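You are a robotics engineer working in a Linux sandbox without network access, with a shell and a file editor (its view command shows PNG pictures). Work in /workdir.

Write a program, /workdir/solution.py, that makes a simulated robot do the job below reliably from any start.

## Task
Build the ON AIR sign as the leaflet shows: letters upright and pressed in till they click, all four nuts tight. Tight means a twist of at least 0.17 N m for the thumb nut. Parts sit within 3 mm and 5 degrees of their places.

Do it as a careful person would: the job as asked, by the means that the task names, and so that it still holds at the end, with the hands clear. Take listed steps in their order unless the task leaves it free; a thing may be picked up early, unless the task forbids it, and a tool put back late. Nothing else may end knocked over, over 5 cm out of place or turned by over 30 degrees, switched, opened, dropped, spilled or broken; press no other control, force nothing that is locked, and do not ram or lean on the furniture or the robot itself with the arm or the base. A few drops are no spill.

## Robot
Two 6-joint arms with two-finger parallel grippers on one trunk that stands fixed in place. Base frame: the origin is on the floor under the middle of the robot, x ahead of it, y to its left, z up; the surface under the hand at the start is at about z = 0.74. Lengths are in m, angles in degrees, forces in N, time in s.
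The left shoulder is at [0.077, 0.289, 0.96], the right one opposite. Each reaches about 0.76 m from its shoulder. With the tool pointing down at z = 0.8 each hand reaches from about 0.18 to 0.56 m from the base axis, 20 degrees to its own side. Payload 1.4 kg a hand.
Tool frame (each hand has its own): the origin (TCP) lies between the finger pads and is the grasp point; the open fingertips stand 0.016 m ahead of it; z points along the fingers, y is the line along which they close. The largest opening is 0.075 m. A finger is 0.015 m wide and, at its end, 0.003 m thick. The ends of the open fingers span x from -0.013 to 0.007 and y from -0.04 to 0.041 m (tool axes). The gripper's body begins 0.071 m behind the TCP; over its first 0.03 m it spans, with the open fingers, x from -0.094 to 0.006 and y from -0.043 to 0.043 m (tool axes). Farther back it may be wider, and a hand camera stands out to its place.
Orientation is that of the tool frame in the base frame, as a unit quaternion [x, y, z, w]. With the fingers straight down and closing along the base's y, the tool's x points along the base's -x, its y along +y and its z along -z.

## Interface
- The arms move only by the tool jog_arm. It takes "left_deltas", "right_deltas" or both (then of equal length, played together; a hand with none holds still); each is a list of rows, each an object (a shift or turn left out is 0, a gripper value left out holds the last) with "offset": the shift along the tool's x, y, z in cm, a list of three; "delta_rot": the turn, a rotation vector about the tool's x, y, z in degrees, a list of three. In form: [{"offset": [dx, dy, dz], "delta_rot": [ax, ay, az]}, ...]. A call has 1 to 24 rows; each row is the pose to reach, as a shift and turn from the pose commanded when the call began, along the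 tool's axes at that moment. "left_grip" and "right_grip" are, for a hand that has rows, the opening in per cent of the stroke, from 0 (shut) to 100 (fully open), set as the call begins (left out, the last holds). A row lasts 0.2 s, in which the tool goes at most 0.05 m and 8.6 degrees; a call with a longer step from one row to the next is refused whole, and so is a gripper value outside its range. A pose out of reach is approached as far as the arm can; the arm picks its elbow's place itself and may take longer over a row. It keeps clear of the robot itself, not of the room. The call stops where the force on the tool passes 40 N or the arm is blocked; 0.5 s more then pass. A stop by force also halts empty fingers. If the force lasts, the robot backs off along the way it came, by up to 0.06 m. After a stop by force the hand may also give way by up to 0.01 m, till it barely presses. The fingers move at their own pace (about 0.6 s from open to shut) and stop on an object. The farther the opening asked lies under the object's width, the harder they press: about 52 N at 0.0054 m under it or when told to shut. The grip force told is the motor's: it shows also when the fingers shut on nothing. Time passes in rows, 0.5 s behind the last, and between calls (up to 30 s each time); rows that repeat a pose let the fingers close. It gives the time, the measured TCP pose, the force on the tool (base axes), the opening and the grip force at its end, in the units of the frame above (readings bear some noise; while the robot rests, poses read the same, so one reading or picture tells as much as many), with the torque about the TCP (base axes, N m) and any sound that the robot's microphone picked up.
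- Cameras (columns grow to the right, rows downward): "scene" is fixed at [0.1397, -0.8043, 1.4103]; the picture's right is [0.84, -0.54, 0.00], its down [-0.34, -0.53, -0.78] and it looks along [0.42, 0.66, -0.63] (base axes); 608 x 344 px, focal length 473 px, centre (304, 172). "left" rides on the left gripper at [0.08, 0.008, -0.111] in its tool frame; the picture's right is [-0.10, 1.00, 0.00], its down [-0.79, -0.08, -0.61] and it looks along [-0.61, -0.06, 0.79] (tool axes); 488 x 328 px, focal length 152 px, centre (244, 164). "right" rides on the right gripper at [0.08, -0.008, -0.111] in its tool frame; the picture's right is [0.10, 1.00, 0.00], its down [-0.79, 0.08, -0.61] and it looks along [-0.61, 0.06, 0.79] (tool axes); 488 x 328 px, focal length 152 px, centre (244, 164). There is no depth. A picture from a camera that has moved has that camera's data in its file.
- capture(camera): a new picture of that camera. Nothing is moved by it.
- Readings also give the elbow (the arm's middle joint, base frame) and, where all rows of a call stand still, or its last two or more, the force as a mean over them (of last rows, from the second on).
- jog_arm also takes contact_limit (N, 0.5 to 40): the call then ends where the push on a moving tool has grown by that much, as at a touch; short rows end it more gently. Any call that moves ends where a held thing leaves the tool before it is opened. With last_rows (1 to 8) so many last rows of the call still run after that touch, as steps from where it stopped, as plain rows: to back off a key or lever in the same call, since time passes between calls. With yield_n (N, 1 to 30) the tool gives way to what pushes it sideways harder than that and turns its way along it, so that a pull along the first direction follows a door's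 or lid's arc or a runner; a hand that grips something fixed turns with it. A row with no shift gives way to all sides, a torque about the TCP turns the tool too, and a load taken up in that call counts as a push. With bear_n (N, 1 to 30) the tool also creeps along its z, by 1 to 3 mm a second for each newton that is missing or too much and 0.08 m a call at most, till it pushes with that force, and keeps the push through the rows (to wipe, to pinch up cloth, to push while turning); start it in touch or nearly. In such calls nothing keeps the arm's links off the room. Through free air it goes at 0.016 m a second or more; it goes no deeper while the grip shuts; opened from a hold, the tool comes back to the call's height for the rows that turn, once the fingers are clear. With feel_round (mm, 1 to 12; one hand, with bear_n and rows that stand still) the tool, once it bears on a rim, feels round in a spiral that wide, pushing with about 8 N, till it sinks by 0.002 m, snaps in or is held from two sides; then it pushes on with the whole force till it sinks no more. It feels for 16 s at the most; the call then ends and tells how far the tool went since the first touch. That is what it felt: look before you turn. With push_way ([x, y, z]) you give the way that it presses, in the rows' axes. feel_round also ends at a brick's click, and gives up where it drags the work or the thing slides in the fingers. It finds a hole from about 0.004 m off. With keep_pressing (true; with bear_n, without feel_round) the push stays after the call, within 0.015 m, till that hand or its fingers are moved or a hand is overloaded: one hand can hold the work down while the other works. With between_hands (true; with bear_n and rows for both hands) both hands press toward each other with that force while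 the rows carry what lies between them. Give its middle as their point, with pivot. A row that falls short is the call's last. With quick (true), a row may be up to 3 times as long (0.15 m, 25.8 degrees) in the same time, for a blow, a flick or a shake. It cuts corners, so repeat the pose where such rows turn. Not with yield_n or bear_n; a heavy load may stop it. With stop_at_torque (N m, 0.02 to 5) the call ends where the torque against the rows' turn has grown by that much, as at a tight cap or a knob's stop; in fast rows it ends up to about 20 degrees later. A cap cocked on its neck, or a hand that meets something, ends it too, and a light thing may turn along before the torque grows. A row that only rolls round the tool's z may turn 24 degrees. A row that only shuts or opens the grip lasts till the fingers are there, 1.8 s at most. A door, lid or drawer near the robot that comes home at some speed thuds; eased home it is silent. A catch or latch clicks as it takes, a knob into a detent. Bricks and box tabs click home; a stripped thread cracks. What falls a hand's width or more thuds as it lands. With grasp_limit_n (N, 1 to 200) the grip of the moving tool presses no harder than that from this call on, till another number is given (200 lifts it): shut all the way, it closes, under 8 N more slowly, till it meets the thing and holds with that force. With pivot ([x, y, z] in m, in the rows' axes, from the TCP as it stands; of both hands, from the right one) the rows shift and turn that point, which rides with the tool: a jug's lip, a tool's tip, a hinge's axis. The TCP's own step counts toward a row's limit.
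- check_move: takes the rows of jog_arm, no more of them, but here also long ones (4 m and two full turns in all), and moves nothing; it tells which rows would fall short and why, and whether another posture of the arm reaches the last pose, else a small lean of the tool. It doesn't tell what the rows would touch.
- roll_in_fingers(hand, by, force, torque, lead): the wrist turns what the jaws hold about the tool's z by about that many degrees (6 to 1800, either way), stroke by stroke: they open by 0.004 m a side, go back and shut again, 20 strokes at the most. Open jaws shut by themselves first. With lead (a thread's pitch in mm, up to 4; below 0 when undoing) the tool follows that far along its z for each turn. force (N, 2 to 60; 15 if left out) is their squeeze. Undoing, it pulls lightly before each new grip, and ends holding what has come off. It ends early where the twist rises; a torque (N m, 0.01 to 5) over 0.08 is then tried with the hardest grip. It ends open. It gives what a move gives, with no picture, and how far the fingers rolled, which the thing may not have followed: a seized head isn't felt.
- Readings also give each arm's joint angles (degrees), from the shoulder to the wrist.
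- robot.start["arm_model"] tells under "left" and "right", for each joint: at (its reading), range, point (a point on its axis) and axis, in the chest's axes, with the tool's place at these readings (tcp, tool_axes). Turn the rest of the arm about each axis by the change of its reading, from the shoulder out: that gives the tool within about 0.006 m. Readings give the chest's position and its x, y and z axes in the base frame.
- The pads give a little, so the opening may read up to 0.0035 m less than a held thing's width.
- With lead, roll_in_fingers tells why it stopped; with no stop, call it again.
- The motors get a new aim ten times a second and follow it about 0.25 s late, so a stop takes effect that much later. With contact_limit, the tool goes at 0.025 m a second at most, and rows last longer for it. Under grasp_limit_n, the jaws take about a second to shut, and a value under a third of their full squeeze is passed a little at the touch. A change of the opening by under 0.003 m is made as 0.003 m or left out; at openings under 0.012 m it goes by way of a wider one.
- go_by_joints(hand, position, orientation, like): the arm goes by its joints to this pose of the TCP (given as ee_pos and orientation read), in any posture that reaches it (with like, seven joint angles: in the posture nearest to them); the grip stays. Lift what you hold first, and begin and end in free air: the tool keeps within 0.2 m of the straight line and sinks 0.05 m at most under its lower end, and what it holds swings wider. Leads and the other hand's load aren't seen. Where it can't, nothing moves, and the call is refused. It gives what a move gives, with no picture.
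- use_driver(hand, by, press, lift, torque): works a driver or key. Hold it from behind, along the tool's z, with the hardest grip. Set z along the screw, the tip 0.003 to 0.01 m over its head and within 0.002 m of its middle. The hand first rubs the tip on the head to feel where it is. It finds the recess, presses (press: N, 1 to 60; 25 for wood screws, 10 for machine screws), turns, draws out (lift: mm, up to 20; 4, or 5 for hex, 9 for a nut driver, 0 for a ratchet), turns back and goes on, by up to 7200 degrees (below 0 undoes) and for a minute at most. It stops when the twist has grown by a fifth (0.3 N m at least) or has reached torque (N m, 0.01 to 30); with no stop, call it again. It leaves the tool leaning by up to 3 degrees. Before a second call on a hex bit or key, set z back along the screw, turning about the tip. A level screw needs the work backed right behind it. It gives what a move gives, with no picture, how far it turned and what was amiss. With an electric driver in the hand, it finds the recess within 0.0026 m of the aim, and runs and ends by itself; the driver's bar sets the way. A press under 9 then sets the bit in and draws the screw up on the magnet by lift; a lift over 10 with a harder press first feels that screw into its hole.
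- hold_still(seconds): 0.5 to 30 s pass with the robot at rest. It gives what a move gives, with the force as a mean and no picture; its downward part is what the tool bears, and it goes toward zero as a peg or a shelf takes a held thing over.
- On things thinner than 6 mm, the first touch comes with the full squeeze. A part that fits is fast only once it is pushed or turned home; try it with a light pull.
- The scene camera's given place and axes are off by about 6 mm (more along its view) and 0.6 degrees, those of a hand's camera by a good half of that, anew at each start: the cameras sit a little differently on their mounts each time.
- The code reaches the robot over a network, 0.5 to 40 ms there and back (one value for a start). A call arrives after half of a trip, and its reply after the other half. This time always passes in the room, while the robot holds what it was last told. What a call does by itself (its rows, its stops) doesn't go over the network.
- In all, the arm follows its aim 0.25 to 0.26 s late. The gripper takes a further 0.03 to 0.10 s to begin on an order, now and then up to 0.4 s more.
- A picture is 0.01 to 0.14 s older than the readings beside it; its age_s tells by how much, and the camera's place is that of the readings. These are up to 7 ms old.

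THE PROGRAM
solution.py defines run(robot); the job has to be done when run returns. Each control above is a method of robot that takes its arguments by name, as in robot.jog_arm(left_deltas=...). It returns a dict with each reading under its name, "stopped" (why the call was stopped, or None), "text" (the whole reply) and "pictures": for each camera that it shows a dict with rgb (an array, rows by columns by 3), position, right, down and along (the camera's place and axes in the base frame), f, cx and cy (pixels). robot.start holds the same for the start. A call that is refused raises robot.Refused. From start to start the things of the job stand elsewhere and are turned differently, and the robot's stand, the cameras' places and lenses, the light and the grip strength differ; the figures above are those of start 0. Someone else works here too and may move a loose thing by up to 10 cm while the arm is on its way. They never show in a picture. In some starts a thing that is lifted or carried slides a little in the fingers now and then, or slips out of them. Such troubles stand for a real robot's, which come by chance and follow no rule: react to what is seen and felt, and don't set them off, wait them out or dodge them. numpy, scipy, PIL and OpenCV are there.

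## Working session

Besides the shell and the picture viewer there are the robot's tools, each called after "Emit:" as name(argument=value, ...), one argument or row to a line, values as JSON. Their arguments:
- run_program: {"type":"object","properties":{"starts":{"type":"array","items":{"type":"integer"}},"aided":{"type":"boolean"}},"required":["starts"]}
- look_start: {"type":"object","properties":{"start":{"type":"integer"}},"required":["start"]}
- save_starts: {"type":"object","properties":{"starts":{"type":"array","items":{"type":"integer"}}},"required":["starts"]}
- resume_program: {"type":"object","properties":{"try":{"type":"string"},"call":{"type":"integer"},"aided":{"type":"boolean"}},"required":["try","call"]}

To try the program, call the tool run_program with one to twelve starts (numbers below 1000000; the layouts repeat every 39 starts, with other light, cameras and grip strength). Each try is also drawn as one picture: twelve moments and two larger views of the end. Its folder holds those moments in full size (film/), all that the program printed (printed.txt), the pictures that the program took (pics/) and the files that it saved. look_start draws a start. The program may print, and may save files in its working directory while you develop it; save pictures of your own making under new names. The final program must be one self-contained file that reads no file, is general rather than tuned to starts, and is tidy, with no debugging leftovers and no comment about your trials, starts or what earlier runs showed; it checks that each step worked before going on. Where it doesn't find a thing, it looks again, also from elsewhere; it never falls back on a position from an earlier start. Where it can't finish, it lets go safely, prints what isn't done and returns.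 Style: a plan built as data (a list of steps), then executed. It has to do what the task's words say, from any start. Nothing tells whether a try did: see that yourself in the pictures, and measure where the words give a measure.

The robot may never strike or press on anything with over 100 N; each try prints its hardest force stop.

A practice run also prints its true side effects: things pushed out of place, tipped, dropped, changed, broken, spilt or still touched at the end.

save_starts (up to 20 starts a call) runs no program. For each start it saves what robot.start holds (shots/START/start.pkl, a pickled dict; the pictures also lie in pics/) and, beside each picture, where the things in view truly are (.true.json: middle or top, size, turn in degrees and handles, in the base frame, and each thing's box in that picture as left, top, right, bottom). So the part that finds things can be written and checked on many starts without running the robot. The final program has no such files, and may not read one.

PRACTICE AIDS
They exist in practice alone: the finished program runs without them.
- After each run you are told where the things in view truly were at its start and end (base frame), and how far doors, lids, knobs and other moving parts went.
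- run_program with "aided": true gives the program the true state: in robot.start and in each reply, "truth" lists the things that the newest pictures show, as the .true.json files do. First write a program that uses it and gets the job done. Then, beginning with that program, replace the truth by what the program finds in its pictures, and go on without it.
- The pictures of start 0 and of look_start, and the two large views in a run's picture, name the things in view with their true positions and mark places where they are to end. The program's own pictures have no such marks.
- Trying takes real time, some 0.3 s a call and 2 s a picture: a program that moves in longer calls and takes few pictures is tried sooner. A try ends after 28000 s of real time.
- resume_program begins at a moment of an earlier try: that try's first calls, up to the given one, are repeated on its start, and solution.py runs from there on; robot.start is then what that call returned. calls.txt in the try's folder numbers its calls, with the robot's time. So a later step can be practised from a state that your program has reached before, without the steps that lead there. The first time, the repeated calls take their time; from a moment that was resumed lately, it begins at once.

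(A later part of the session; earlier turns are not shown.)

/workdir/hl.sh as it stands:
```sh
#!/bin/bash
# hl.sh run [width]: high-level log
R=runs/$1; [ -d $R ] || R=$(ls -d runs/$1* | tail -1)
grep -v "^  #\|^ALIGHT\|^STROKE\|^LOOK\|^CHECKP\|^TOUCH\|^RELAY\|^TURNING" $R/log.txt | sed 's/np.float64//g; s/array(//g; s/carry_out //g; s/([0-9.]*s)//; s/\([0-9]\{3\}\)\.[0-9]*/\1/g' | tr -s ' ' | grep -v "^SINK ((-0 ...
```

```bash
cd /workdir && cat src/h_steps.py src/i_nuts.py src/z_plan.py src/b_vision2.py
```

```text
# ---------------------------------------------------------------------------------------------
# The steps of the leaflet
# ---------------------------------------------------------------------------------------------

def press_letter(hands, seat):
    """Presses the shut fingertips on the middle of a tile, harder and harder, until it clicks."""
    top = shift(z=TUBE_HEIGHT + TUBE_WIDTH / 2) @ seat
    point = place_of(hands.bench.case @ top)
    costs = [hands.press_costs(arm, shift(*point) @ PRESSES) + PRESS_TILTS / 8 + 20 * norm(point - foot_of(arm.side)) for arm in hands.arms]
    arm, press = hands.cheapest(costs, PRESSES, "the tile cannot be reached")
    hands.travel(arm, hands.hover(arm, shift(*point) @ press, 0.02), 0.0)
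    point = place_of(hands.look(arm)[1] @ top)
    Descent(arm, shift(*point) @ press).touch(0.0025)
    start, per_newton = arm.joints, arm.give_under(np.array([0, 0, -1]), point)
    steady = min(28, MOST_GIVE / np.abs(per_newton[1]))
    for force in (*np.linspace(12, steady, 5), steady + 10):
        if hands.clicked or not arm.send([start + force * per_newton], rest=2):
            break
    arm.send([start])
    arm.rise(0.03)


def fit_letter(hands, letter):
    """Sets a tile into its pocket and presses it until it clicks."""
    bench, seat = hands.bench, shift(POCKETS[letter], 0, POCKET_FLOOR)
    if not hands.clicked and not bench.unpressed:
        arm, twin = hands.fetch(letter, seat)
        hands.lower(arm, twin, CASE_TOP - POCKET_FLOOR)
        hands.release(arm)
    bench.loose, bench.unpressed = [part for part in bench.loose if part.kind != letter], True
    if not hands.clicked:
        press_letter(hands, seat)
    bench.unpressed = False
    if not hands.clicked:
        raise Setback(f"the {letter} has not clicked")
    bench.fitted.append(Part(letter, seat))
    for arm in hands.arms:
        arm.heard_click = False


def fit_sleeve(hands, stud):
    """Slides a sleeve down a stud, unless one is there already."""
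    if hands.bench.fitted_at("sleeve", shift(*STUDS[stud])):
        return
    arm, seat = hands.fetch("sleeve", shift(*STUDS[stud], CASE_TOP))
    hands.lower(arm, seat, STUD_TOP - CASE_TOP)
    arm.glide(shift(z=TABLE + CASE_TOP + 0.002 - (arm.tool @ arm.load.pose)[2, 3]) @ arm.tool)
    hands.release(arm)
    if not ring_on_stud("sleeve", stud, *hands.look(arm)):
        watcher = hands.watch(carry(hands.bench.case @ seat, shape_of("sleeve")), [arm])
        if ring_on_stud("sleeve", stud, *hands.look(watcher)) is False:
            raise Setback("the sleeve is not on its stud")
    hands.bench.fitted.append(Part("sleeve", seat))


# ---------------------------------------------------------------------------------------------
# The thumb nuts: set on a stud's plain tip, run down stroke by stroke, then twisted tight
# ---------------------------------------------------------------------------------------------

STROKE_STEP = 7.2
TURNING_OPENING = 2 * RINGS["nut"].radius + 0.012
FREE_TURN = 360 * (THREAD_START - NUT_SEAT) / THREAD_PITCH
RUNNING_GRIP = 20
SNUG, TIGHT = 0.12, 0.28


def turning_way(hands, nut):
    """The arm that can best turn a nut on its stud, and its tool's poses along one stroke in the case's frame."""
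    yaws, ways = np.arange(180, -180, -STROKE_STEP), []
    for arm, hold in itertools.product(hands.arms, holds_of("nut")):
        tools = nut.pose @ shift(z=-hold.lift) @ turn(Z, yaws) @ hold.pose
        costs = hands.costs(arm, hands.bench.case @ tools, TURNING_OPENING, nut, (0.002, 0.005, 1))
        for steps in range(4, 21, 2):
            spans = (np.arange(len(yaws))[:, None] + np.arange(steps + 1)) % len(yaws)
            worst = costs[spans].max(axis=1)
            ways.append((worst.min() + len(yaws) / steps + abs(hold.pitch) / 5, arm, tools[spans[worst.argmin()]]))
    cost, *way = min(ways, key=lambda way: way[0])
    if not np.isfinite(cost):
        raise Setback("the nut cannot be turned where it is")
    return way


def turn_stroke(arm, tools, twists, by_feel):
    """Turns the gripped nut along a stroke, by feel in short steps if it may seat, and notes the twists
    on it. Returns the number of steps that were made."""
    path, made = arm.joints_for(shift(z=-0.0007) @ tools[1:]), 0
    while made < len(path) and (not made or twists[-1] < TIGHT):
        ahead = path[made:made + (len(path) if not by_feel else 2 if max(twists) < SNUG else 1)]
        if not arm.follow(ahead, rest=1 + by_feel):
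            raise Setback("the fingers were stopped while turning the nut")
        made += len(ahead)
        twists.append(arm.twist)
    return made


def tighten_nut(hands, nut, free_turn):
    """Turns a nut, after `free_turn` degrees by feel, until it has twice borne the twist that makes it tight."""
    arm, stroke = turning_way(hands, nut)
    hands.travel(arm, hands.hover(arm, hands.bench.case @ stroke[0], 0.025), TURNING_OPENING)
    tools, turned, twists, firm = hands.look(arm)[1] @ stroke, 0.0, [0.0], 0
    arm.glide(tools[0])
    while turned < 1.5 * FREE_TURN:
        if (arm.miss(tools[0]) > 0.003).any() and not Descent(arm, tools[0]).alight((0.002, 0.002)):
            raise Setback("the fingers do not come round the nut")
        by_feel = turned + STROKE_STEP * len(tools) > free_turn or max(twists) > SNUG
        arm.grip(0, 200 if by_feel else RUNNING_GRIP)
        if abs(arm.opening - 2 * RINGS["nut"].radius) > 0.005:
            hands.bench.fitted.remove(nut)
            raise Setback("there is no nut between the fingers")
        made = turn_stroke(arm, tools, twists, by_feel)
        turned += STROKE_STEP * made
        firm = firm + 1 if twists[-1] >= TIGHT else 0
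        arm.grip(TURNING_OPENING)
        if firm == 2:
            return arm.rise(0.03)
        arm.follow(arm.joints_for(tools[made - 1::-1]))
    raise Setback("the nut does not get tight")


def fit_nut(hands, stud):
    """Sets a nut on a stud, unless one is there already, and tightens it."""
    seat = shift(*STUDS[stud], THREAD_START)
    nut, free_turn = hands.bench.fitted_at("nut", seat), 0.0
    if nut is None:
        arm, seat = hands.fetch("nut", seat)
        past_thread_start = THREAD_START - STUD_TOP - 0.0035
        if hands.lower(arm, seat, STUD_TOP - THREAD_START).sink((-0.008, -0.011), past_thread_start) < past_thread_start:
            arm.load.pose = arm.load.felt = arm.load.pose @ shift(z=RINGS["nut"].height) @ turn(Y, 180)
            raise Setback("the nut slides over the thread: it is upside down")
        hands.release(arm)
        nut, free_turn = Part("nut", seat), 0.95 * FREE_TURN
        hands.bench.fitted.append(nut)
    tighten_nut(hands, nut, free_turn)


# ---------------------------------------------------------------------------------------------
# The plan, in the order of the leaflet
# ---------------------------------------------------------------------------------------------

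@dataclass(frozen=True)
class Step:
    title: str
    action: object
    arguments: tuple = ()


PLAN = ([Step("find the case and the parts", Hands.survey)] +
        [Step(f"press in the letter {letter}", fit_letter, (letter,)) for letter in POCKETS] +
        [Step(f"put a sleeve on stud {stud + 1}", fit_sleeve, (stud,)) for stud in range(len(STUDS))] +
        [Step("lay the cover over the studs", fit_cover_on_studs)] +
        [Step(f"tighten a nut on stud {stud + 1}", fit_nut, (stud,)) for stud in range(len(STUDS))])
TRIES = 8


def carry_out(hands, step):
    """Tries a step, and after each setback frees the hands and looks round again. Tells whether it was done."""
    for attempt in range(TRIES):
        try:
            if attempt:
                hands.recover()
            step.action(hands, *step.arguments)
            return True
        except (Setback, hands.robot.Refused, ValueError) as setback:
            print(f"Setback ({step.title}): {setback}")
    return False


def run(robot):
    hands, left = Hands(robot), list(PLAN)
    while left and carry_out(hands, left[0]):
        left.pop(0)
    try:
        hands.finish()
    except (Setback, robot.Refused, ValueError) as setback:
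        print(f"The hands are not back at rest: {setback}")
    print("Not done: " + "; ".join(step.title for step in left) if left else "The sign is built.")


# ---------------------------------------------------------------------------------------------
# Rings that have fallen, and may lie anywhere and any way up
# ---------------------------------------------------------------------------------------------

class Patch:
    """What a view shows round a point, redrawn as if it were seen straight on."""
    CELLS = np.stack(stencil(0.024, 0.001), axis=-1)
    DIRECTIONS = circle(1, 0, 60)[:, :2]

    def __init__(self, view, point, blur):
        self.eye, self.distance = place_of(view.camera), norm(point - place_of(view.camera))
        self.axes = Rotation.align_vectors([point - self.eye], [(0, 0, 1)])[0].as_matrix()
        pixels = view.project(point + self.CELLS @ self.axes[:, :2].T)
        seen = view.sees(pixels, view.gripper) & (norm(self.CELLS) < 0.021 + 2 * blur)
        self.cells, self.rgb = self.CELLS[seen], ndimage.gaussian_filter(view.sample(view.rgb, pixels), (1000 * blur,) * 2 + (0,))[seen]
        self.rgb -= self.rgb.mean(axis=0)
        self.reaches = (self.DIRECTIONS @ self.cells.T).astype(np.float32)
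        self.sectors = special.softmax(self.cells @ circle(400, 0, 10)[:, :2].T, axis=1)
        self.blur = np.hypot(blur, 0.6 * self.distance / view.focus)

    def project(self, points):
        local = (points - self.eye) @ self.axes
        return local[:, :2] / local[:, 2:] * self.distance

    def depth(self, points):
        """How deep each cell lies within the outline of a convex thing."""
        return ((self.DIRECTIONS @ self.project(points).T).max(axis=1, keepdims=True).astype(np.float32) - self.reaches).min(axis=0)

    def layers(self, ring, pose):
        """How much each cell shows of a ring's bore, its flat faces, its shadow, each strip of its wall and
        each sector of the ground."""
        eye, blur = carry(inverse(pose), self.eye)[Z], self.blur
        face = wall = shadow = 0
        for radius, low, high in ring.drums[::1 if eye > ring.waist else -1]:
            ends = [carry(pose, circle(radius, z)) for z in (low, high)]
            depth = self.depth(np.vstack(ends))
            body, top = special.ndtr(depth / blur), special.ndtr(self.depth(ends[int(eye > low)]) / blur) * (not low < eye < high)
            face, wall, shadow = face * (1 - body) + top, wall * (1 - body) + body - top, np.maximum(shadow, special.ndtr(depth / 0.005))
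        bore = face * special.ndtr(self.depth(carry(pose, circle(ring.bore, ring.height * (eye > 0)))) / blur)
        foot, head = self.project(carry(pose, [(0, 0, 0), (0, 0, ring.height)]))
        across = (self.cells - foot) @ ((head - foot)[::-1] * (1, -1)) / (norm(head - foot) + 1e-9) / ring.radius
        strips, ground = special.softmax(-(across[:, None] - np.linspace(-0.9, 0.9, 7)) ** 2 / 0.06, axis=1), 1 - face - wall
        sheen = (face - bore)[:, None] * (self.cells - head) / ring.radius
        return np.c_[bore, face - bore, 0.3 * sheen, 0.2 * shadow * ground, wall[:, None] * strips, ground[:, None] * self.sectors]

    def explain(self, layers, values):
        """The weights of layers that best explain some values of the cells."""
        return np.linalg.solve(layers.T @ layers + 0.3 * np.eye(layers.shape[1]), layers.T @ values)

    def unexplained(self, layers):
        return self.rgb - layers @ self.explain(layers, self.rgb)


def fit_tumbled(patches, ring, start, sigma):
    """Shifts and tilts a ring until it explains some patches, of which all but the first may be a little off.
    `start` is the pose of its middle. Returns the share of the contrast left unexplained, and the new such pose."""
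    def pose_at(step):
        return shift(*step[:3]) @ start @ small_motion(np.r_[0, 0, 0, step[3:], 0])

    def layers_at(patch, step):
        return patch.layers(ring, pose_at(step) @ shift(z=-ring.height / 2))

    prior = np.diag(np.r_[sigma, np.full(3 * len(patches) - 3, 0.002)] ** -2)
    shares = [np.c_[np.eye(5), np.kron(unit[1:], np.eye(5, 3))] for unit in np.eye(len(patches))]
    state, probes = np.zeros(len(prior)), np.array([2e-4, 2e-4, 2e-4, 1, 1])
    for _ in range(5):
        information, pull = prior.copy(), -prior @ state
        for patch, share in zip(patches, shares):
            layers = layers_at(patch, share @ state)
            colours, error = patch.explain(layers, patch.rgb), patch.unexplained(layers).ravel()
            slopes = np.array([(layers_at(patch, share @ state + step) - layers) @ colours for step in np.diag(probes)])
            slopes = share.T @ ((slopes - layers @ patch.explain(layers, slopes)).reshape(5, -1) / probes[:, None])
            weighted = slopes / (error ** 2 + 4 * error.var() + 1e-4) / 6
            information, pull = information + weighted @ slopes.T, pull + weighted @ error
        state = state + np.linalg.solve(information, pull)
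    left = [patch.unexplained(layers_at(patch, share @ state)).var() / patch.unexplained(patch.sectors).var()
            for patch, share in zip(patches, shares)]
    return np.exp(np.log(left).mean()), pose_at(state[:5])


def see_tumbled(views, kind, point, level_at, likely_axis=(0, 0, 0)):
    """The pose of a ring whose middle is near a point, and the share of the contrast that it leaves unexplained.
    A ring that leans is thought less likely than one that stands or lies. The first view counts most."""
    ring, level = RINGS[kind], level_at(point[None, :2])[0]
    views = [view for view in views if view.sees(view.project(point), view.gripper, 6)]
    if not views:
        return None, 1.0

    def rested(middle):
        sight = place_of(middle) - place_of(views[0].camera)
        return shift(*(sight * (level - ring.lowest(middle @ shift(z=-ring.height / 2))) / sight[2])) @ middle

    leans = range(0, 181 if ring.waist else 91, 45)
    guesses = [(lean, shift(*point) @ turn(Z, yaw) @ turn(Y, lean)) for lean in leans for yaw in range(0, 360, 45 if lean % 180 else 360)]
    for blur in (0.0015, 0.0):
        patches, fits = [Patch(view, place_of(guesses[0][1]), blur) for view in views], []
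        for lean, middle in guesses:
            sigma = (0.006, 0.006, 0.001, 20 if lean % 180 else 1, 20 if lean % 90 else 1)
            unexplained, middle = fit_tumbled(patches, ring, rested(middle), sigma)
            fits.append((unexplained * (1.4 if lean % 90 else 1) * (0.6 if middle[:3, 2] @ likely_axis > 0.8 else 1), lean, middle))
        fits.sort(key=lambda fit: fit[0])
        guesses = [fit[1:] for fit in fits[:8]]
    return rested(fits[0][2]) @ shift(z=-ring.height / 2), fits[0][0]


def stray_spots(looks, kind, level_at):
    """The places that look like a ring of a kind, each with how much it does. Each look is a view and the mask
    of the known things in it; `level_at` tells the height of what a ring would rest on."""
    votes, weights, radius = 0, 1e-9, np.hypot(*stencil(0.026, 0.002))
    for view, hidden in looks:
        plan = Plan(view, lambda spots: level_at(spots) + 0.01, 0.002, (TABLE_EDGE, -0.68), (0.8, 0.68))
        rgb = plan.draw(view.rgb)
        chroma, light = np.ptp(rgb, axis=2), rgb.max(axis=2)
        if kind == "nut":
            alike = (np.abs(hue_of(rgb) - 43) < 16) & (chroma > np.minimum(0.45 * light, 0.25).clip(0.12))
        else:
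            usual = cv2.medianBlur((100 * light).clip(0, 255).astype(np.uint8), 21) / 100
            alike = (np.abs(light - usual) / 0.15).clip(max=1) * (chroma < 0.3 * light) * (light > 0.28)
        weight = view.sees(plan.pixels, hidden) * (view.camera[2, 3] - plan.points[..., 2]) ** 2 / norm(plan.points - place_of(view.camera)) ** 4
        votes, weights = votes + weight * alike, weights + weight
    alike = (votes / weights).astype(np.float32)
    around = np.sort([mean_under(alike, (np.abs(radius - 0.021) < 0.005) & (stencil(0.026, 0.002, yaw)[0] > 0.9 * radius))
                      for yaw in range(0, 360, 30)], axis=0)
    score = cv2.GaussianBlur(mean_under(alike, radius < 0.009) - around[-4:].mean(axis=0), (0, 0), 1)
    return [(plan.points[tuple(index)], score[tuple(index)]) for index in peaks(score, 0.15, 8, 40)]
```

```bash
cd /workdir && sed -n 296,322p src/f_hands.py; cat src/c_arm.py | sed -n 1,215p
```

```text
            rays = points - place_of(cameras[index])
            offsets = balls[0, radii > 0.004] - place_of(cameras[index])
            shares = np.clip(offsets @ rays.T / norm(rays) ** 2, 0, 1)
            free = (norm(offsets[:, None] - shares[..., None] * rays) > radii[radii > 0.004, None] + 0.005).all(axis=0)
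            if (quality[index] * free).mean() > best[1] and self.gaps_now(arm, joints[index, None])[0] > 0.018:
                best = joints[index], (quality[index] * free).mean()
        return best

    def watch(self, points, arms):
        """Sends that one of these arms to look at some points which will see them best, and returns it."""
        (joints, quality), arm = max(((self.viewpoint(arm, points), arm) for arm in arms), key=lambda pair: pair[0][1])
        if not quality:
            raise Setback("there is no place to look from")
        self.go(arm, joints)
        return arm

    def costs(self, arm, tools, opening, but, tightness):
        """How awkward tool poses are, how tight, and how like those at which something has gone wrong.
        `tightness` gives the least gap, an ample gap, and the cost of having only the least."""
        joints, (least, ample, penalty) = arm.joints_for(tools), tightness
        costs = strain(joints)
        reached = np.isfinite(costs)
        if reached.any():
            gaps = self.gaps(arm, joints[reached], opening, but)
            costs[reached] += np.where(gaps > least, penalty * (ample - gaps).clip(0) / (ample - least), np.inf)
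        for tool in (tool for owner, tool in self.mishaps if owner is arm):
            costs += 3 * (norm(tools[..., :2, 3] - tool[:2, 3]) < 0.025) * (norm(tools[..., :3, 1] - tool[:3, 1]) < 0.4)


# ---------------------------------------------------------------------------------------------
# An arm: its true pose, and moves that allow for the friction in its joints
# ---------------------------------------------------------------------------------------------

# How an arm differs from its readings: the joints' offsets, their give per N m of the arm's own weight,
# the slack in the base joint, and the misplacement of the arm's foot and of the tool.
OFFSET, GIVE, SLACK, FOOT, TOOL = slice(0, 6), slice(6, 12), 12, slice(13, 19), slice(19, 25)
FAULT_MEAN = np.r_[np.zeros(6), 0, 0.08, 0.05, 0.7, 1.7, 0, 0.1, 0.01, 0, -0.004, 0, -1.0, 0, np.zeros(6)]
FAULT_SIGMA = np.r_[1, 1, 1, 2.5, 1.5, 2.5, 1e-3, 0.06, 0.06, 0.4, 0.7, 1e-3, 0.06,
                    0.008, 0.008, 0.008, 0.7, 1.0, 0.1, 4e-4, 4e-4, 4e-4, 0.2, 0.2, 0.2]
LAG = np.array([0.11, 0.7, 0.45, 0.38, 0.18, 0.22])
STIFFNESS = np.radians([80.0, 80, 80, 10, 10, 10])
MOST_GIVE = 9.3
TOUCH_FORCE, FRICTION_FORCE = 2.2, 7.0
GIVE_PER_NEWTON = 0.00011
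AIM_SCATTER = 0.00085
ROW_SHIFT, ROW_TURN, ROWS = 0.044, 7.5, 24
OVERREACH = 3
SMALL_PART = circle(0.015, 0.01, 4)


class Setback(Exception):
    """Something went wrong that a fresh try may mend."""


class Arm:
    def __init__(self, robot, name):
        self.robot, self.name, self.side = robot, name, SIDES[name]
        self.fault = FAULT_MEAN.copy()
        self.mount = camera_mount(self.side)
        self.lead = np.zeros(6)
        self.slack = 0.0
        self.load = None
        self.heard_click = False
        self.note(robot.start)

    def hear(self, reply):
        self.heard_click |= any(sound in reply.get("text", "").partition("heard:")[2] for sound in ("snap", "click"))
        return reply

    def note(self, reply):
        """Takes in the readings of a reply."""
        reading = frame(Rotation.from_quat(reply[self.name + "_orientation"]).as_matrix(), reply[self.name + "_ee_pos"])
        joints = backward(self.side, reading)
        self.joints = joints if np.isfinite(joints).all() else np.delete(reply[self.name + "_joint angles"], 2)
        self.opening = reply[self.name + "_gripper_width"]
        self.force = np.array(reply.get(self.name + "_mean force", reply[self.name + "_wrist_force"]))
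        self.twist = reply[self.name + "_ft_torque"][Z]
        self.reply = self.hear(reply)
        return reply

    def true_pose(self, joints, fault=None, slack=None):
        """Where the tool is when the joints read so."""
        fault = self.fault if fault is None else fault
        bent = joints + fault[OFFSET] + fault[GIVE] * gravity_load(self.side, joints)
        bent[..., 0] -= fault[SLACK] * (self.slack if slack is None else slack)
        foot = shift(*foot_of(self.side))
        return foot @ small_motion(fault[FOOT]) @ inverse(foot) @ forward(self.side, bent)[0] @ small_motion(fault[TOOL])

    @property
    def tool(self):
        return self.true_pose(self.joints)

    def joints_for(self, tool, slack=0.0):
        """The readings at which the tool truly has a pose (or each of several)."""
        foot = shift(*foot_of(self.side))
        ideal = foot @ inverse(foot @ small_motion(self.fault[FOOT])) @ tool @ inverse(small_motion(self.fault[TOOL]))
        bent = backward(self.side, ideal)
        joints = bent - self.fault[OFFSET]
        for _ in range(2):
            joints = bent - self.fault[OFFSET] - self.fault[GIVE] * gravity_load(self.side, joints)
        joints[..., 0] += self.fault[SLACK] * slack
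        return joints

    def jacobian(self):
        """The tool's shift and turn (base axes, radians) per radian of each joint."""
        poses = forward(self.side, self.joints + np.vstack([np.zeros(6), 0.01 * np.eye(6)]))[0]
        turns = Rotation.from_matrix(poses[1:, :3, :3] @ poses[0, :3, :3].T).as_rotvec()
        return np.c_[place_of(poses[1:]) - place_of(poses[0]), turns].T / np.radians(0.01)

    def send(self, aims, opening=None, pace=1.0, rest=1, **options):
        """Moves the joints' aims through these values; tells whether they were all reached."""
        aim, rows = self.joints + self.lead, []
        for target in aims:
            start = rows[-1] if rows else aim
            probe = forward(self.side, np.linspace(start, target, 9))[0]
            steps = as_step(inverse(probe[:-1]) @ probe[1:])
            count = 8 * max(norm(steps[:, :3]).max() / ROW_SHIFT, norm(steps[:, 3:]).max() / ROW_TURN) / pace
            rows += list(np.linspace(start, target, int(count) + 2)[1:])
        rows += [rows[-1]] * rest
        if opening is not None:
            options[self.name + "_grip"] = float(np.clip(100 * opening / STROKE, 0, 100))
        for first in range(0, len(rows), ROWS):
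            batch = np.array(rows[first:first + ROWS])
            steps = as_step(inverse(forward(self.side, aim)[0]) @ forward(self.side, batch)[0])
            options[self.name + "_deltas"] = [{"offset": list(100 * s[:3]), "delta_rot": list(s[3:])} for s in steps]
            reply = self.note(self.robot.jog_arm(**options))
            if reply["stopped"] or "out of reach" in reply["text"]:
                self.lead = np.zeros(6)
                return False
            aim = batch[-1]
        self.lead = aim - self.joints
        return True

    def follow(self, path, trust=1.0, **options):
        """Moves the joints through these readings, each aim leading by what its joint will lag. `trust` is the
        share of the remaining error that is put down to bias, and so is allowed for from now on."""
        last, lead, aims = self.joints, self.lead, []
        for joints in np.clip(path, JOINT_LOW + 1, JOINT_HIGH - 1):
            moves = np.abs(joints - last) > 0.012
            lead = np.where(moves, np.sign(joints - last) * LAG, lead)
            self.slack = np.clip(self.slack + (joints[0] - last[0]) / 0.1, -1, 1) if moves[0] else self.slack
            aims += [last + lead] * bool(not aims and moves.any()) + [np.where(moves, joints, last) + lead]
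            last = np.where(moves, joints, last)
        done = self.send(aims, **options)
        self.slack = np.clip(self.slack + (self.joints[0] - last[0]) / 0.1, -1, 1)
        weight = COVER_WEIGHT if self.load and self.load.kind == "cover" else 0
        if done and abs(self.force[2] + weight) < TOUCH_FORCE and norm(self.force[:2]) < FRICTION_FORCE:
            self.lead += trust * (lead.clip(-LAG, LAG) - self.lead)
        return done

    def line(self, goal, start=None, spacing=0.012):
        """The readings along the straight way to a tool pose."""
        start = self.tool if start is None else start
        step = as_step(inverse(start) @ goal)
        return self.joints_for(between(start, goal, 1 + int(max(norm(step[:3]) / spacing, norm(step[3:]) / 6))), self.slack)

    def glide(self, goal, **options):
        path = self.line(goal)
        if joint_room(path).min() < -OVERREACH:
            raise Setback("a place is out of reach")
        return self.follow(path, **options)

    def way_up(self, joints, level):
        """The postures from one straight up to a level, drawn in toward the arm's foot as far as its reach demands."""
        tool = self.true_pose(joints)
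        inward = (foot_of(self.side) - place_of(tool))[:2]
        for pull in np.arange(0, 0.2, 0.01) if tool[2, 3] < level else ():
            path = self.line(shift(*(pull * inward / norm(inward)), level - tool[2, 3]) @ tool, tool)
            if strain(path[-1]) < np.inf and joint_room(path).min() > 0:
                return np.vstack([joints, path])
        return joints[None]

    def rise(self, height):
        if height > 0:
            self.follow(self.way_up(self.joints, self.tool[2, 3] + height))

    def miss(self, goal, points=SMALL_PART):
        """How far these points on the tool lie from where a goal has them: sideways, and up or down."""
        errors = carry(self.tool, points) - carry(goal, points)
        return np.array([norm(errors[:, :2]).max(), abs(errors[:, 2].mean())])

    def grip(self, opening, force=200):
        """Opens or shuts the fingers where they are."""
        self.send([self.joints + self.lead], opening, rest=0, grasp_limit_n=force)

    def holds_load(self):
        return max(0.001, self.load.width - 0.006) < self.opening < self.load.width + 0.003

    def give_under(self, force, point):
        """How far beyond the joints their aims must lie for the tool to push so at a point."""
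        wrench = np.r_[force, np.cross(point - place_of(self.tool), force)]
        return self.jacobian().T @ wrench / STIFFNESS

    def picture(self):
        picture = self.hear(self.robot.capture(camera=self.name))["pictures"][self.name]
        return View(picture, self.tool @ self.mount, self.tool, self.opening, self.joints, self.slack)

    def aim_view(self, view):
        """Gives a view of this arm the pose that the calibration now tells."""
        view.tool = self.true_pose(view.joints, slack=view.slack)
        view.camera = view.tool @ self.mount
        return view

    def learn_mount(self, views):
        """Finds the camera's true place on the hand from the fingers in its pictures."""
        covariance = spread(0.003, 0.3)
        for view in views + views[:1]:
            fit = fit_fingers(self.aim_view(view), covariance + spread(3e-4, 0.01))
            if fit.agreed.min() >= 8:
                self.mount = inverse(fit.pose) @ view.camera
                covariance = inverse(inverse(covariance) + fit.information)


class Descent:
    """A way down to a tool pose. It rocks the tool slightly about some of its points, so that shoulder,
    elbow and wrist all keep moving: a joint that barely moves sticks, and spoils the landing."""
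    HOP = 0.014
    ROCKS = np.linspace(-2.5, 2.5, 21)

    def __init__(self, arm, goal, points=SMALL_PART):
        self.arm, self.goal, self.points, self.doubt = arm, goal, points, 6.0
        joints = arm.joints_for(goal)
        self.heading = turn(Z, -arm.side * joints[0])
        slopes = np.array([arm.joints_for(shift(*step) @ goal) - joints for step in -1e-4 * np.eye(3)]) / 1e-4
        top, hop, bottom = (arm.joints_for(self.pose(height, self.ROCKS)) for height in (0.021, self.HOP, -0.013))
        margins = (np.abs(hop - joints)[:, 1:4] / (AIM_SCATTER * norm(slopes.T)[1:4])).min(axis=1)
        merits = np.where(np.minimum(joint_room(top), joint_room(bottom)) > 1, margins.clip(max=5), -9)
        self.rock = self.ROCKS[np.argmax(merits - 0.5 * np.abs(self.ROCKS) - np.minimum(strain(hop), 9))]

    def pose(self, height, rock):
        pivot = shift(*carry(self.goal, self.points).mean(axis=0)) @ self.heading
        return shift(z=height) @ pivot @ turn(Y, rock * height / self.HOP) @ inverse(pivot) @ self.goal

    def go(self, height, trust=0.0, **options):
        joints = self.arm.joints_for(self.pose(height, self.rock), self.arm.slack)
        if joint_room(joints) < -OVERREACH or not self.arm.follow([joints], trust, **options):
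            raise Setback("the arm was stopped on its way down")

    @property
    def borne(self):
        return self.arm.force[2] > TOUCH_FORCE
```

```bash
cd /workdir && ./hl.sh 068_start31 150 | tail -n +1 | grep -n "" | sed -n 1,400p | grep -n "STEP\|SETBACK\|DROP\|INSPECT\|SALVAGE\|STRAY" | cut -d: -f2- | head -70
```

```text
1:=====STEP 0 find the case and the parts cpu 0 real 0 sim 0.0
2:=====STEP 1 press in the letter O cpu 31 real 115 sim 61.6
6:=====STEP 2 press in the letter N cpu 34 real 178 sim 138
10:=====STEP 3 press in the letter A cpu 36 real 226 sim 189
17:=====STEP 4 press in the letter I cpu 41 real 309 sim 282
21:=====STEP 5 press in the letter R cpu 44 real 369 sim 350
28:=====STEP 6 put a sleeve on stud 1 cpu 48 real 454 sim 440
31:DROP sleeve [319 -29.46 817]
32:SETBACK dropped < run fit_sleeve _drop
33:SEE_STRAY_RING [('sleeve', [305, 110, 771]), 'lean 90', 2)] 
35:INSPECT ('sleeve', [297, 112, 771]), 'lean 90', []) 
36:SALVAGE_WAY ('left', 47, 0.018) 
37:INSPECT ('sleeve', [300, 109, 771]), 'lean 91', []) 
38:SALVAGE_WAY ('left', 47, 0.018) 
39:SETBACK the sleeve is not in the fingers < g take g look gauge
40:SEE_STRAY_RING [('sleeve', [ 196, -234, 749 ]), 'lean 90', 2)] 
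42:INSPECT ('sleeve', [ 196, -230, 749]), 'lean 91', [([0.2, -0.21, 0.75], 0)]) 
43:SETBACK the fallen sleeve cannot be taken < fetch salvage g salvage_way cheapest
44:SEE_STRAY_RING [('sleeve', [400, 113, 772 ]), 'lean 3', 2)] 
46:SETBACK the fallen sleeve is not where it was < fit_sleeve fetch salvage g inspect
47:SEE_STRAY_RING [('nut', [ 804, -247, 747 ]), 'lean 0', 1), ('sleeve', [ 323, -237, 749 ]), 'lean 91', 2)] 
49:INSPECT ('sleeve', [ 324, -230, 774]), 'lean 27', []) 
50:SALVAGE_WAY ('right', -5, 0.018) 
51:INSPECT ('sleeve', [ 320, -231, 771]), 'lean 89', []) 
52:SALVAGE_WAY ('right', 0, 0.018) 
53:SETBACK the sleeve is not in the fingers < g take g look gauge
54:SETBACK the arm was stopped on its way < _recover recover look_round rest go
55:SEE_STRAY_RING [('sleeve', [ 197, -324, 749]), 'lean 90', 2)] 
57:INSPECT ('sleeve', [ 198, -323, 749]), 'lean 91', []) 
58:SETBACK the fallen sleeve cannot be taken < fetch salvage g salvage_way cheapest
59:SEE_STRAY_RING [('sleeve', [258, -98.95, 749]), 'lean 90', 2)] 
61:INSPECT ('sleeve', [259, -98.96, 749]), 'lean 92', [([0.252, -0.099, 0.748], 90)]) 
62:SALVAGE_WAY ('left', 47, 0.018) 
63:INSPECT ('sleeve', [ 263, -102, 749]), 'lean 92', [([0.23, -0.121, 0.748], 90)]) 
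64:SALVAGE_WAY ('left', 47, 0.018) 
65:SETBACK a finger came down on something beside the sleeve < fit_sleeve fetch salvage seize
```

```bash
cd /workdir && ls runs/068_start31 runs/068_start31/film; ./hl.sh 068_start31 200 | sed -n 28,100p; grep -n "DROP\|SETBACK" runs/068_start31/log.txt | cut -c1-80
```

```text
runs/068_start31:
calls.txt
ck
film
film.png
log.txt
pics
printed.txt
solution.py

runs/068_start31/film:
00_0s.png
01_37s.png
02_88s.png
03_126s.png
04_176s.png
05_220s.png
06_310s.png
07_385s.png
08_532s.png
09_754s.png
10_841s.png
11_947s.png
=====STEP 6 put a sleeve on stud 1 cpu 48 real 454 sim 440
TAKE ('left', 'sleeve', 0, [ 243, -102, 741]), 'lean 0') 
PICK ('left', 'sleeve', 0, 0.018, [ 1.68, -0.19, 1.16, 0. , -0. , -0. ])) 
DROP sleeve [319 -29.46 817]
SETBACK dropped < run fit_sleeve _drop
SEE_STRAY_RING [('sleeve', [305, 110, 771]), 'lean 90', 2)] 
RECOVERED [('sleeve', [522, -281], 9), ('sleeve', [217, -34], 13), ('sleeve', [208, -208], 5), ('nut', [194, -386], 3), ('nut', [312, -359], 6), ('nut', [330, -457], 3), ('nut', [616, -419], 5), ('sle
INSPECT ('sleeve', [297, 112, 771]), 'lean 90', []) 
SALVAGE_WAY ('left', 47, 0.018) 
INSPECT ('sleeve', [300, 109, 771]), 'lean 91', []) 
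SALVAGE_WAY ('left', 47, 0.018) 
SETBACK the sleeve is not in the fingers < g take g look gauge
SEE_STRAY_RING [('sleeve', [ 196, -234, 749 ]), 'lean 90', 2)] 
RECOVERED [('sleeve', [521, -280], 11), ('sleeve', [217, -34], 15), ('sleeve', [207, -210], 8), ('nut', [194, -385], 4), ('nut', [311, -357], 8), ('nut', [330, -456], 4), ('nut', [615, -419], 8), ('sl
INSPECT ('sleeve', [ 196, -230, 749]), 'lean 91', [([0.2, -0.21, 0.75], 0)]) 
SETBACK the fallen sleeve cannot be taken < fetch salvage g salvage_way cheapest
SEE_STRAY_RING [('sleeve', [400, 113, 772 ]), 'lean 3', 2)] 
RECOVERED [('sleeve', [522, -278], 13), ('sleeve', [217, -34], 18), ('sleeve', [208, -208], 10), ('nut', [193, -386], 5), ('nut', [311, -358], 10), ('nut', [329, -457], 5), ('nut', [615, -419], 11), (
SETBACK the fallen sleeve is not where it was < fit_sleeve fetch salvage g inspect
SEE_STRAY_RING [('nut', [ 804, -247, 747 ]), 'lean 0', 1), ('sleeve', [ 323, -237, 749 ]), 'lean 91', 2)] 
RECOVERED [('sleeve', [521, -280], 17), ('sleeve', [217, -34], 20), ('sleeve', [205, -210], 12), ('nut', [193, -387], 6), ('nut', [309, -361], 12), ('nut', [328, -459], 6), ('nut', [615, -419], 13), (
INSPECT ('sleeve', [ 324, -230, 774]), 'lean 27', []) 
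SALVAGE_WAY ('right', -5, 0.018) 
INSPECT ('sleeve', [ 320, -231, 771]), 'lean 89', []) 
SALVAGE_WAY ('right', 0, 0.018) 
SETBACK the sleeve is not in the fingers < g take g look gauge
SETBACK the arm was stopped on its way < _recover recover look_round rest go
SEE_STRAY_RING [('sleeve', [ 197, -324, 749]), 'lean 90', 2)] 
RECOVERED [('sleeve', [522, -281], 22), ('sleeve', [217, -34], 24), ('sleeve', [206, -210], 13), ('nut', [191, -387], 7), ('nut', [309, -360], 13), ('nut', [327, -458], 7), ('nut', [615, -422], 16), (
INSPECT ('sleeve', [ 198, -323, 749]), 'lean 91', []) 
SETBACK the fallen sleeve cannot be taken < fetch salvage g salvage_way cheapest
SEE_STRAY_RING [('sleeve', [258, -98.95, 749]), 'lean 90', 2)] 
RECOVERED [('sleeve', [519, -282], 26), ('sleeve', [216, -34], 28), ('sleeve', [206, -211], 14), ('nut', [191, -387], 8), ('nut', [310, -359], 15), ('nut', [329, -458], 8), ('nut', [615, -423], 20), (
INSPECT ('sleeve', [259, -98.96, 749]), 'lean 92', [([0.252, -0.099, 0.748], 90)]) 
SALVAGE_WAY ('left', 47, 0.018) 
INSPECT ('sleeve', [ 263, -102, 749]), 'lean 92', [([0.23, -0.121, 0.748], 90)]) 
SALVAGE_WAY ('left', 47, 0.018) 
SETBACK a finger came down on something beside the sleeve < fit_sleeve fetch salvage seize
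438:DROP sleeve [319.99 -29.46 817.53]
440:SETBACK dropped < run carry_out carry_out fit_sleeve _drop
507:SETBACK the sleeve is not in the fingers < g take g look gauge
555:SETBACK the fallen sleeve cannot be taken < fetch salvage g salvage_way chea
601:SETBACK the fallen sleeve is not where it was < fit_sleeve fetch salvage g i
669:SETBACK the sleeve is not in the fingers < g take g look gauge
711:SETBACK the arm was stopped on its way < _recover recover look_round rest go
758:SETBACK the fallen sleeve cannot be taken < fetch salvage g salvage_way chea
818:SETBACK a finger came down on something beside the sleeve < carry_out fit_sl
```

View /workdir/runs/068_start31/film.png

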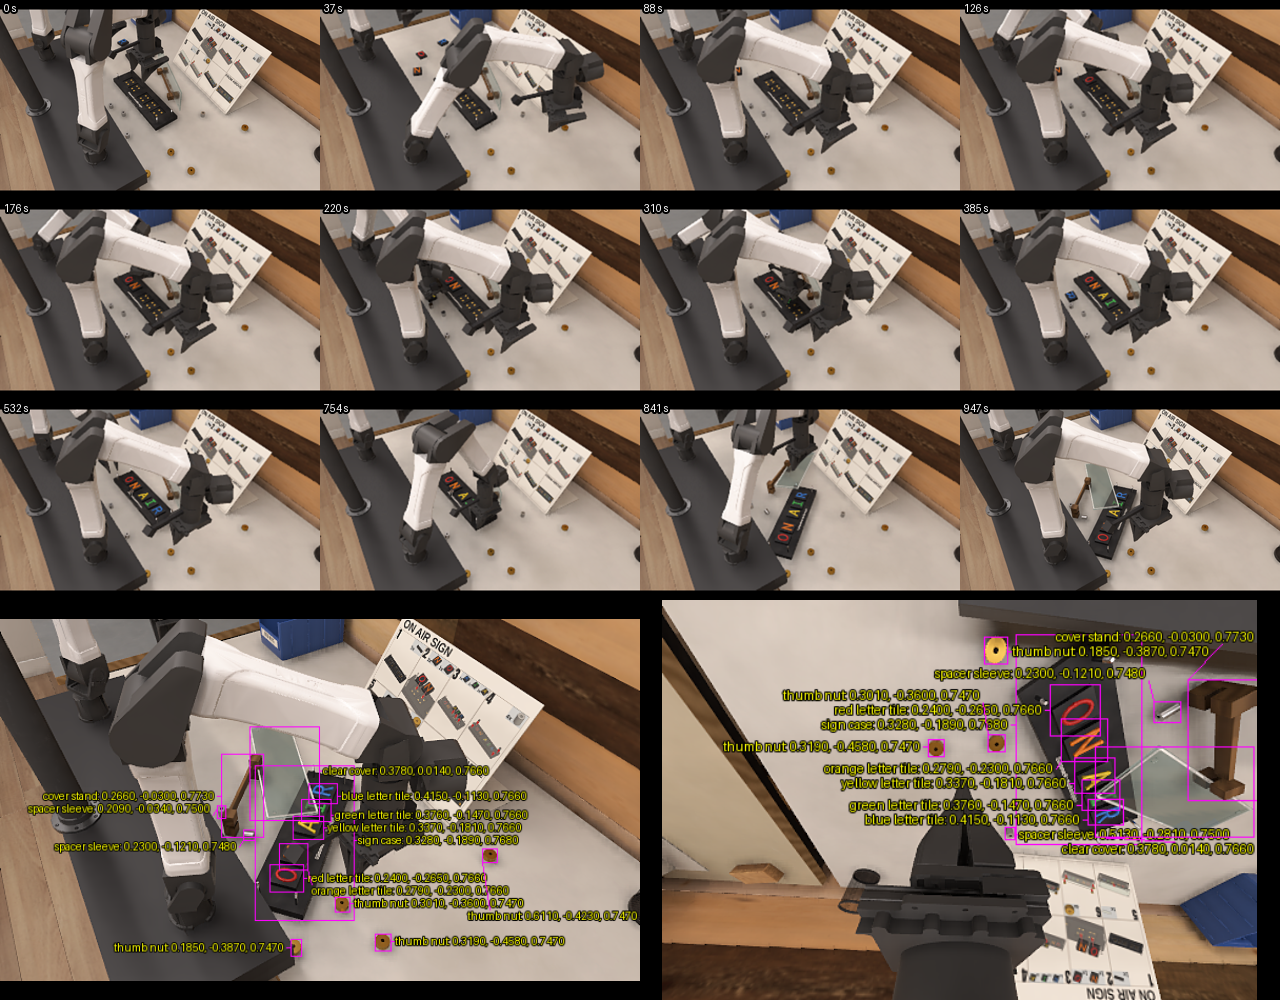

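```bash
cd /workdir && sed -n 436,442p runs/068_start31/log.txt | cut -c1-200; echo ...; sed -n 484,514p runs/068_start31/log.txt | cut -c1-220; echo ...;  sed -n 650,716p runs/068_start31/log.txt | cut -c1-180 | grep -v "LOOK"
```

```text
PICK ('left', 'sleeve', 0, 0.018, array([ 1.68, -0.19,  1.16,  0.  , -0.  , -0.  ])) (14.5s)
  #282 461.4 jog_ l n=9  [307.9 -39.  817.5] F [1.1, -2.1, 0.5] w 0.0168 T -0.02 
DROP sleeve [319.99 -29.46 817.53]
  #283 462.9 jog_ l n=5 {'left_grip': 40.0} [323.8 -13.5 823.8] F [1.29, -1.98, -0.14] w 0.03 T 0.02 
SETBACK dropped < run carry_out carry_out fit_sleeve _drop
CHECKPOINT r283 283
  #284 464.4 jog_ l n=5  [322.9 -12.9 850.2] F [-1.0, 0.3, -0.4] w 0.03 T -0.01 
...
  #312 525.6 jog_ l n=14  [300.2  53.2 864.3] F [-0.7, 0.22, 0.48] w 0.03 T -0.01 
  #313 capture 64
LOOK case [-0.06  0.17 -0.99  0.11] (0.6s)
INSPECT ('sleeve', array([297.16, 112.38, 771.03]), 'lean 90', []) (0.9s)
SALVAGE_WAY ('left', 47, 0.018) (0.0s)
  #314 528.6 jog_ l n=8  [290.  108.7 826.7] F [0.89, -0.63, 0.04] w 0.03 T 0.01 
  #315 529.6 jog_ l n=1 {'grasp_limit_n': 200, 'left_grip': 48.0} [289.4 109.3 826.4] F [1.15, -0.45, -0.47] w 0.0359 T 0.05 
  #316 capture 65
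LOOK  (0.4s)
INSPECT ('sleeve', array([300.78, 109.37, 771.13]), 'lean 91', []) (1.5s)
SALVAGE_WAY ('left', 47, 0.018) (0.0s)
  #317 532.4 jog_ l n=4  [291.1 108.4 824.7] F [-1.06, 0.27, 0.09] w 0.0359 T -0.03 
  #318 533.5 jog_ l n=3  [287.7 110.9 801.5] F [-0.5, 0.4, 1.2] w 0.0359 T -0.02 
  #319 535.2 jog_ l n=6  [288.3 109.9 787. ] F [0.33, 0.11, 1.18] w 0.0359 T -0.04 
ALIGHT (True, array([2.36, 0.08])) (2.0s)
  #320 537.1 jog_ l n=7  [296.  103.6 782.2] F [-0.19, 0.27, 3.86] w 0.0359 T 0.0 
SINK ((-0.005, -0.009, -0.013), np.float64(1.7), np.float64(3.86)) (2.0s)
TOUCH left None h 1.7 toolxy [-3.86  5.69] yaw 1.9 rock 0.5 elbow 152 (4.1s)
  #321 538.2 jog_ l n=3  [291.6 109.6 802. ] F [1.2, -0.7, -1.6] w 0.0359 T -0.05 
  #322 540.1 jog_ l n=7  [288.3 111.1 785.8] F [-0.52, -0.5, 1.19] w 0.0359 T 0.0 
ALIGHT (True, array([2.24, 0.28])) (2.2s)
  #323 541.9 jog_ l n=1 {'grasp_limit_n': 35, 'left_grip': 0.0} [286.6 111.9 784.7] F [-0.23, -0.28, 0.41] w 0.0 T 0.03 
  #324 capture 66
SETBACK the sleeve is not in the fingers < g take g look gauge
CHECKPOINT r324 324
  #325 543.6 jog_ l n=6  [287.4 110.9 826.9] F [0.7, 0.3, -0.5] w 0.0 T -0.02 
  #326 547.5 jog_ l n=17  [275.1 421.9 929.1] F [-0.93, -0.32, -0.58] w 0.0 T 0.0 
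  #327 549.2 jog_ l n=6  [310.7 424.2 922.3] F [-1.59, -0.52, -0.51] w 0.0 T 0.0 
  #328 capture 67
LOOK case [ 2.29  0.22 -1.29 -0.22] (0.6s)
  #329 552.5 jog_ l n=13  [447.3 469.8 917.8] F [-1.38, -0.74, -0.25] w 0.0 T 0.01 
...
  #414 742.6 jog_ r n=1 {'grasp_limit_n': 200, 'right_grip': 48.0} [ 316.6 -230.6  819.9] F [0.19, 0.23, 0.01] w 0.0359 T 0.0 
  #415 capture 106
INSPECT ('sleeve', array([ 320.49, -231.26,  771.15]), 'lean 89', []) (1.5s)
SALVAGE_WAY ('right', 0, 0.018) (0.0s)
  #416 746.7 jog_ r n=10  [ 315.5 -231.1  824.5] F [0.01, -0.58, -1.0] w 0.0359 T 0.01 
  #417 747.8 jog_ r n=3  [ 307.2 -231.6  795.4] F [1.5, -0.1, 0.4] w 0.0359 T -0.03 
  #418 749.3 jog_ r n=5  [ 307.4 -232.4  782.3] F [0.54, 0.37, 0.58] w 0.0359 T -0.01 
  #419 750.4 jog_ r n=3  [ 313.9 -230.5  798.5] F [0.6, -0.1, 0.1] w 0.0359 T -0.01 
  #420 752.4 jog_ r n=7  [ 312.4 -232.3  781.9] F [0.07, 0.18, 0.66] w 0.0359 T 0.0 
ALIGHT (True, array([1.31, 1.48])) (3.9s)
  #421 754.1 jog_ r n=6  [ 313.  -230.7  776.4] F [0.31, -1.34, 6.22] w 0.0359 T -0.02 
SINK ((-0.005, -0.009, -0.013), np.float64(-0.3), np.float64(6.22)) (2.1s)
TOUCH right None h -0.3 toolxy [-0.68  1.08] yaw -0.2 rock 0.5 elbow 124 (5.9s)
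  #422 755.2 jog_ r n=3  [ 313.6 -231.6  796.1] F [0.6, -0.8, -1.6] w 0.0359 T -0.02 
  #423 757.1 jog_ r n=7  [ 311.3 -231.7  779.5] F [0.12, -0.16, 0.69] w 0.0359 T -0.01 
ALIGHT (True, array([1.14, 1.1 ])) (2.4s)
  #424 759.5 jog_ r n=1 {'grasp_limit_n': 35, 'right_grip': 0.0} [ 311.5 -228.2  778.3] F [0.39, 0.75, 0.85] w 0.0051 T 0.04 
  #425 capture 107
SETBACK the sleeve is not in the fingers < g take g look gauge
CHECKPOINT r425 425
  #426 761.3 jog_ r n=6  [ 309.8 -235.1  811.5] F [-0.4, 1.5, -7.0] w 0.0055 T 0.02 
  #427 764.0 jog_ r n=11  [ 271.8 -430.5  924.6] F [-0.37, -0.37, -8.35] w 0.0113 T -0.03 
  #428 765.8 jog_ l n=6  [309.  390.5 924. ] F [-1.29, -0.05, -0.22] w 0.0 T 0.0 
  #429 capture 108
  #430 768.9 jog_ l n=10  [427.6 458.5 920.2] F [-1.36, -0.36, -0.4] w 0.0 T -0.02 
  #431 capture 109
  #432 771.3 jog_ l n=9  [600.4 302.7 921.7] F [-3.55, -0.34, -0.67] w 0.0 T -0.02 
  #433 capture 110
  #434 773.7 jog_ l n=9  [547.   56.9 930.7] F [-3.81, 1.17, -1.24] w 0.0 T 0.01 
  #435 capture 111
  #436 776.6 jog_ l n=9  [366.2 132.  919.1] F [1.91, -1.12, 0.59] w 0.0 T 0.04 
  #437 capture 112
  #438 780.0 jog_ l n=11  [341.7  52.8 928.6] F [0.48, -0.28, -0.54] w 0.0 T -0.05 
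  #439 capture 113
  #440 784.0 jog_ l n=14  [272.7 424.1 929.4] F [1.29, 0.6, -0.04] w 0.0 T 0.02 
  #441 785.7 jog_ r n=6  [ 311.5 -403.   922.2] F [-1.06, -0.09, -7.47] w 0.0117 T -0.16 
  #442 capture 114
  #443 788.8 jog_ r n=10  [ 415.1 -453.3  904.7] F [-2.68, 2.21, -5.65] w 0.0062 T -0.07 
  #444 capture 115
  #445 791.2 jog_ r n=9  [ 585.1 -302.7  894.7] F [-4.28, 0.27, -5.13] w 0.0051 T -0.02 
  #446 capture 116
  #447 793.6 jog_ r n=9  [544.  -64.6 913.8] F [-3.31, -0.86, -5.2] w 0.0047 T -0.04 
  #448 capture 117
  #449 796.0 jog_ r n=9  [ 417.2 -111.5  925.5] F [8.35, 4.85, -0.18] w 0.0051 T -0.15 
  #450 capture 118
  #451 799.3 jog_ r n=11  [356.8 -46.  926.9] F [4.46, 3.47, -2.54] w 0.0051 T 0.09 
  #452 capture 119
  #453 801.3 jog_ r n=14  [ 366.6 -190.3  933.9] F [2.0, 0.9, 0.9] w 0.0 T 0.01 heard: thud, thud, thud | stopped in row 5 (right hand): the held thing left the tool; the commanded
SETBACK the arm was stopped on its way < _recover recover look_round rest go
CHECKPOINT r453 453
  #454 803.8 jog_ r n=10  [ 273.  -419.2  928.6] F [0.87, -0.54, 0.3] w 0.0 T 0.01 
  #455 805.5 jog_ l n=6  [256.  468.9 921.9] F [0.27, 0.0, 0.75] w 0.0 T 0.04 
  #456 capture 120
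```

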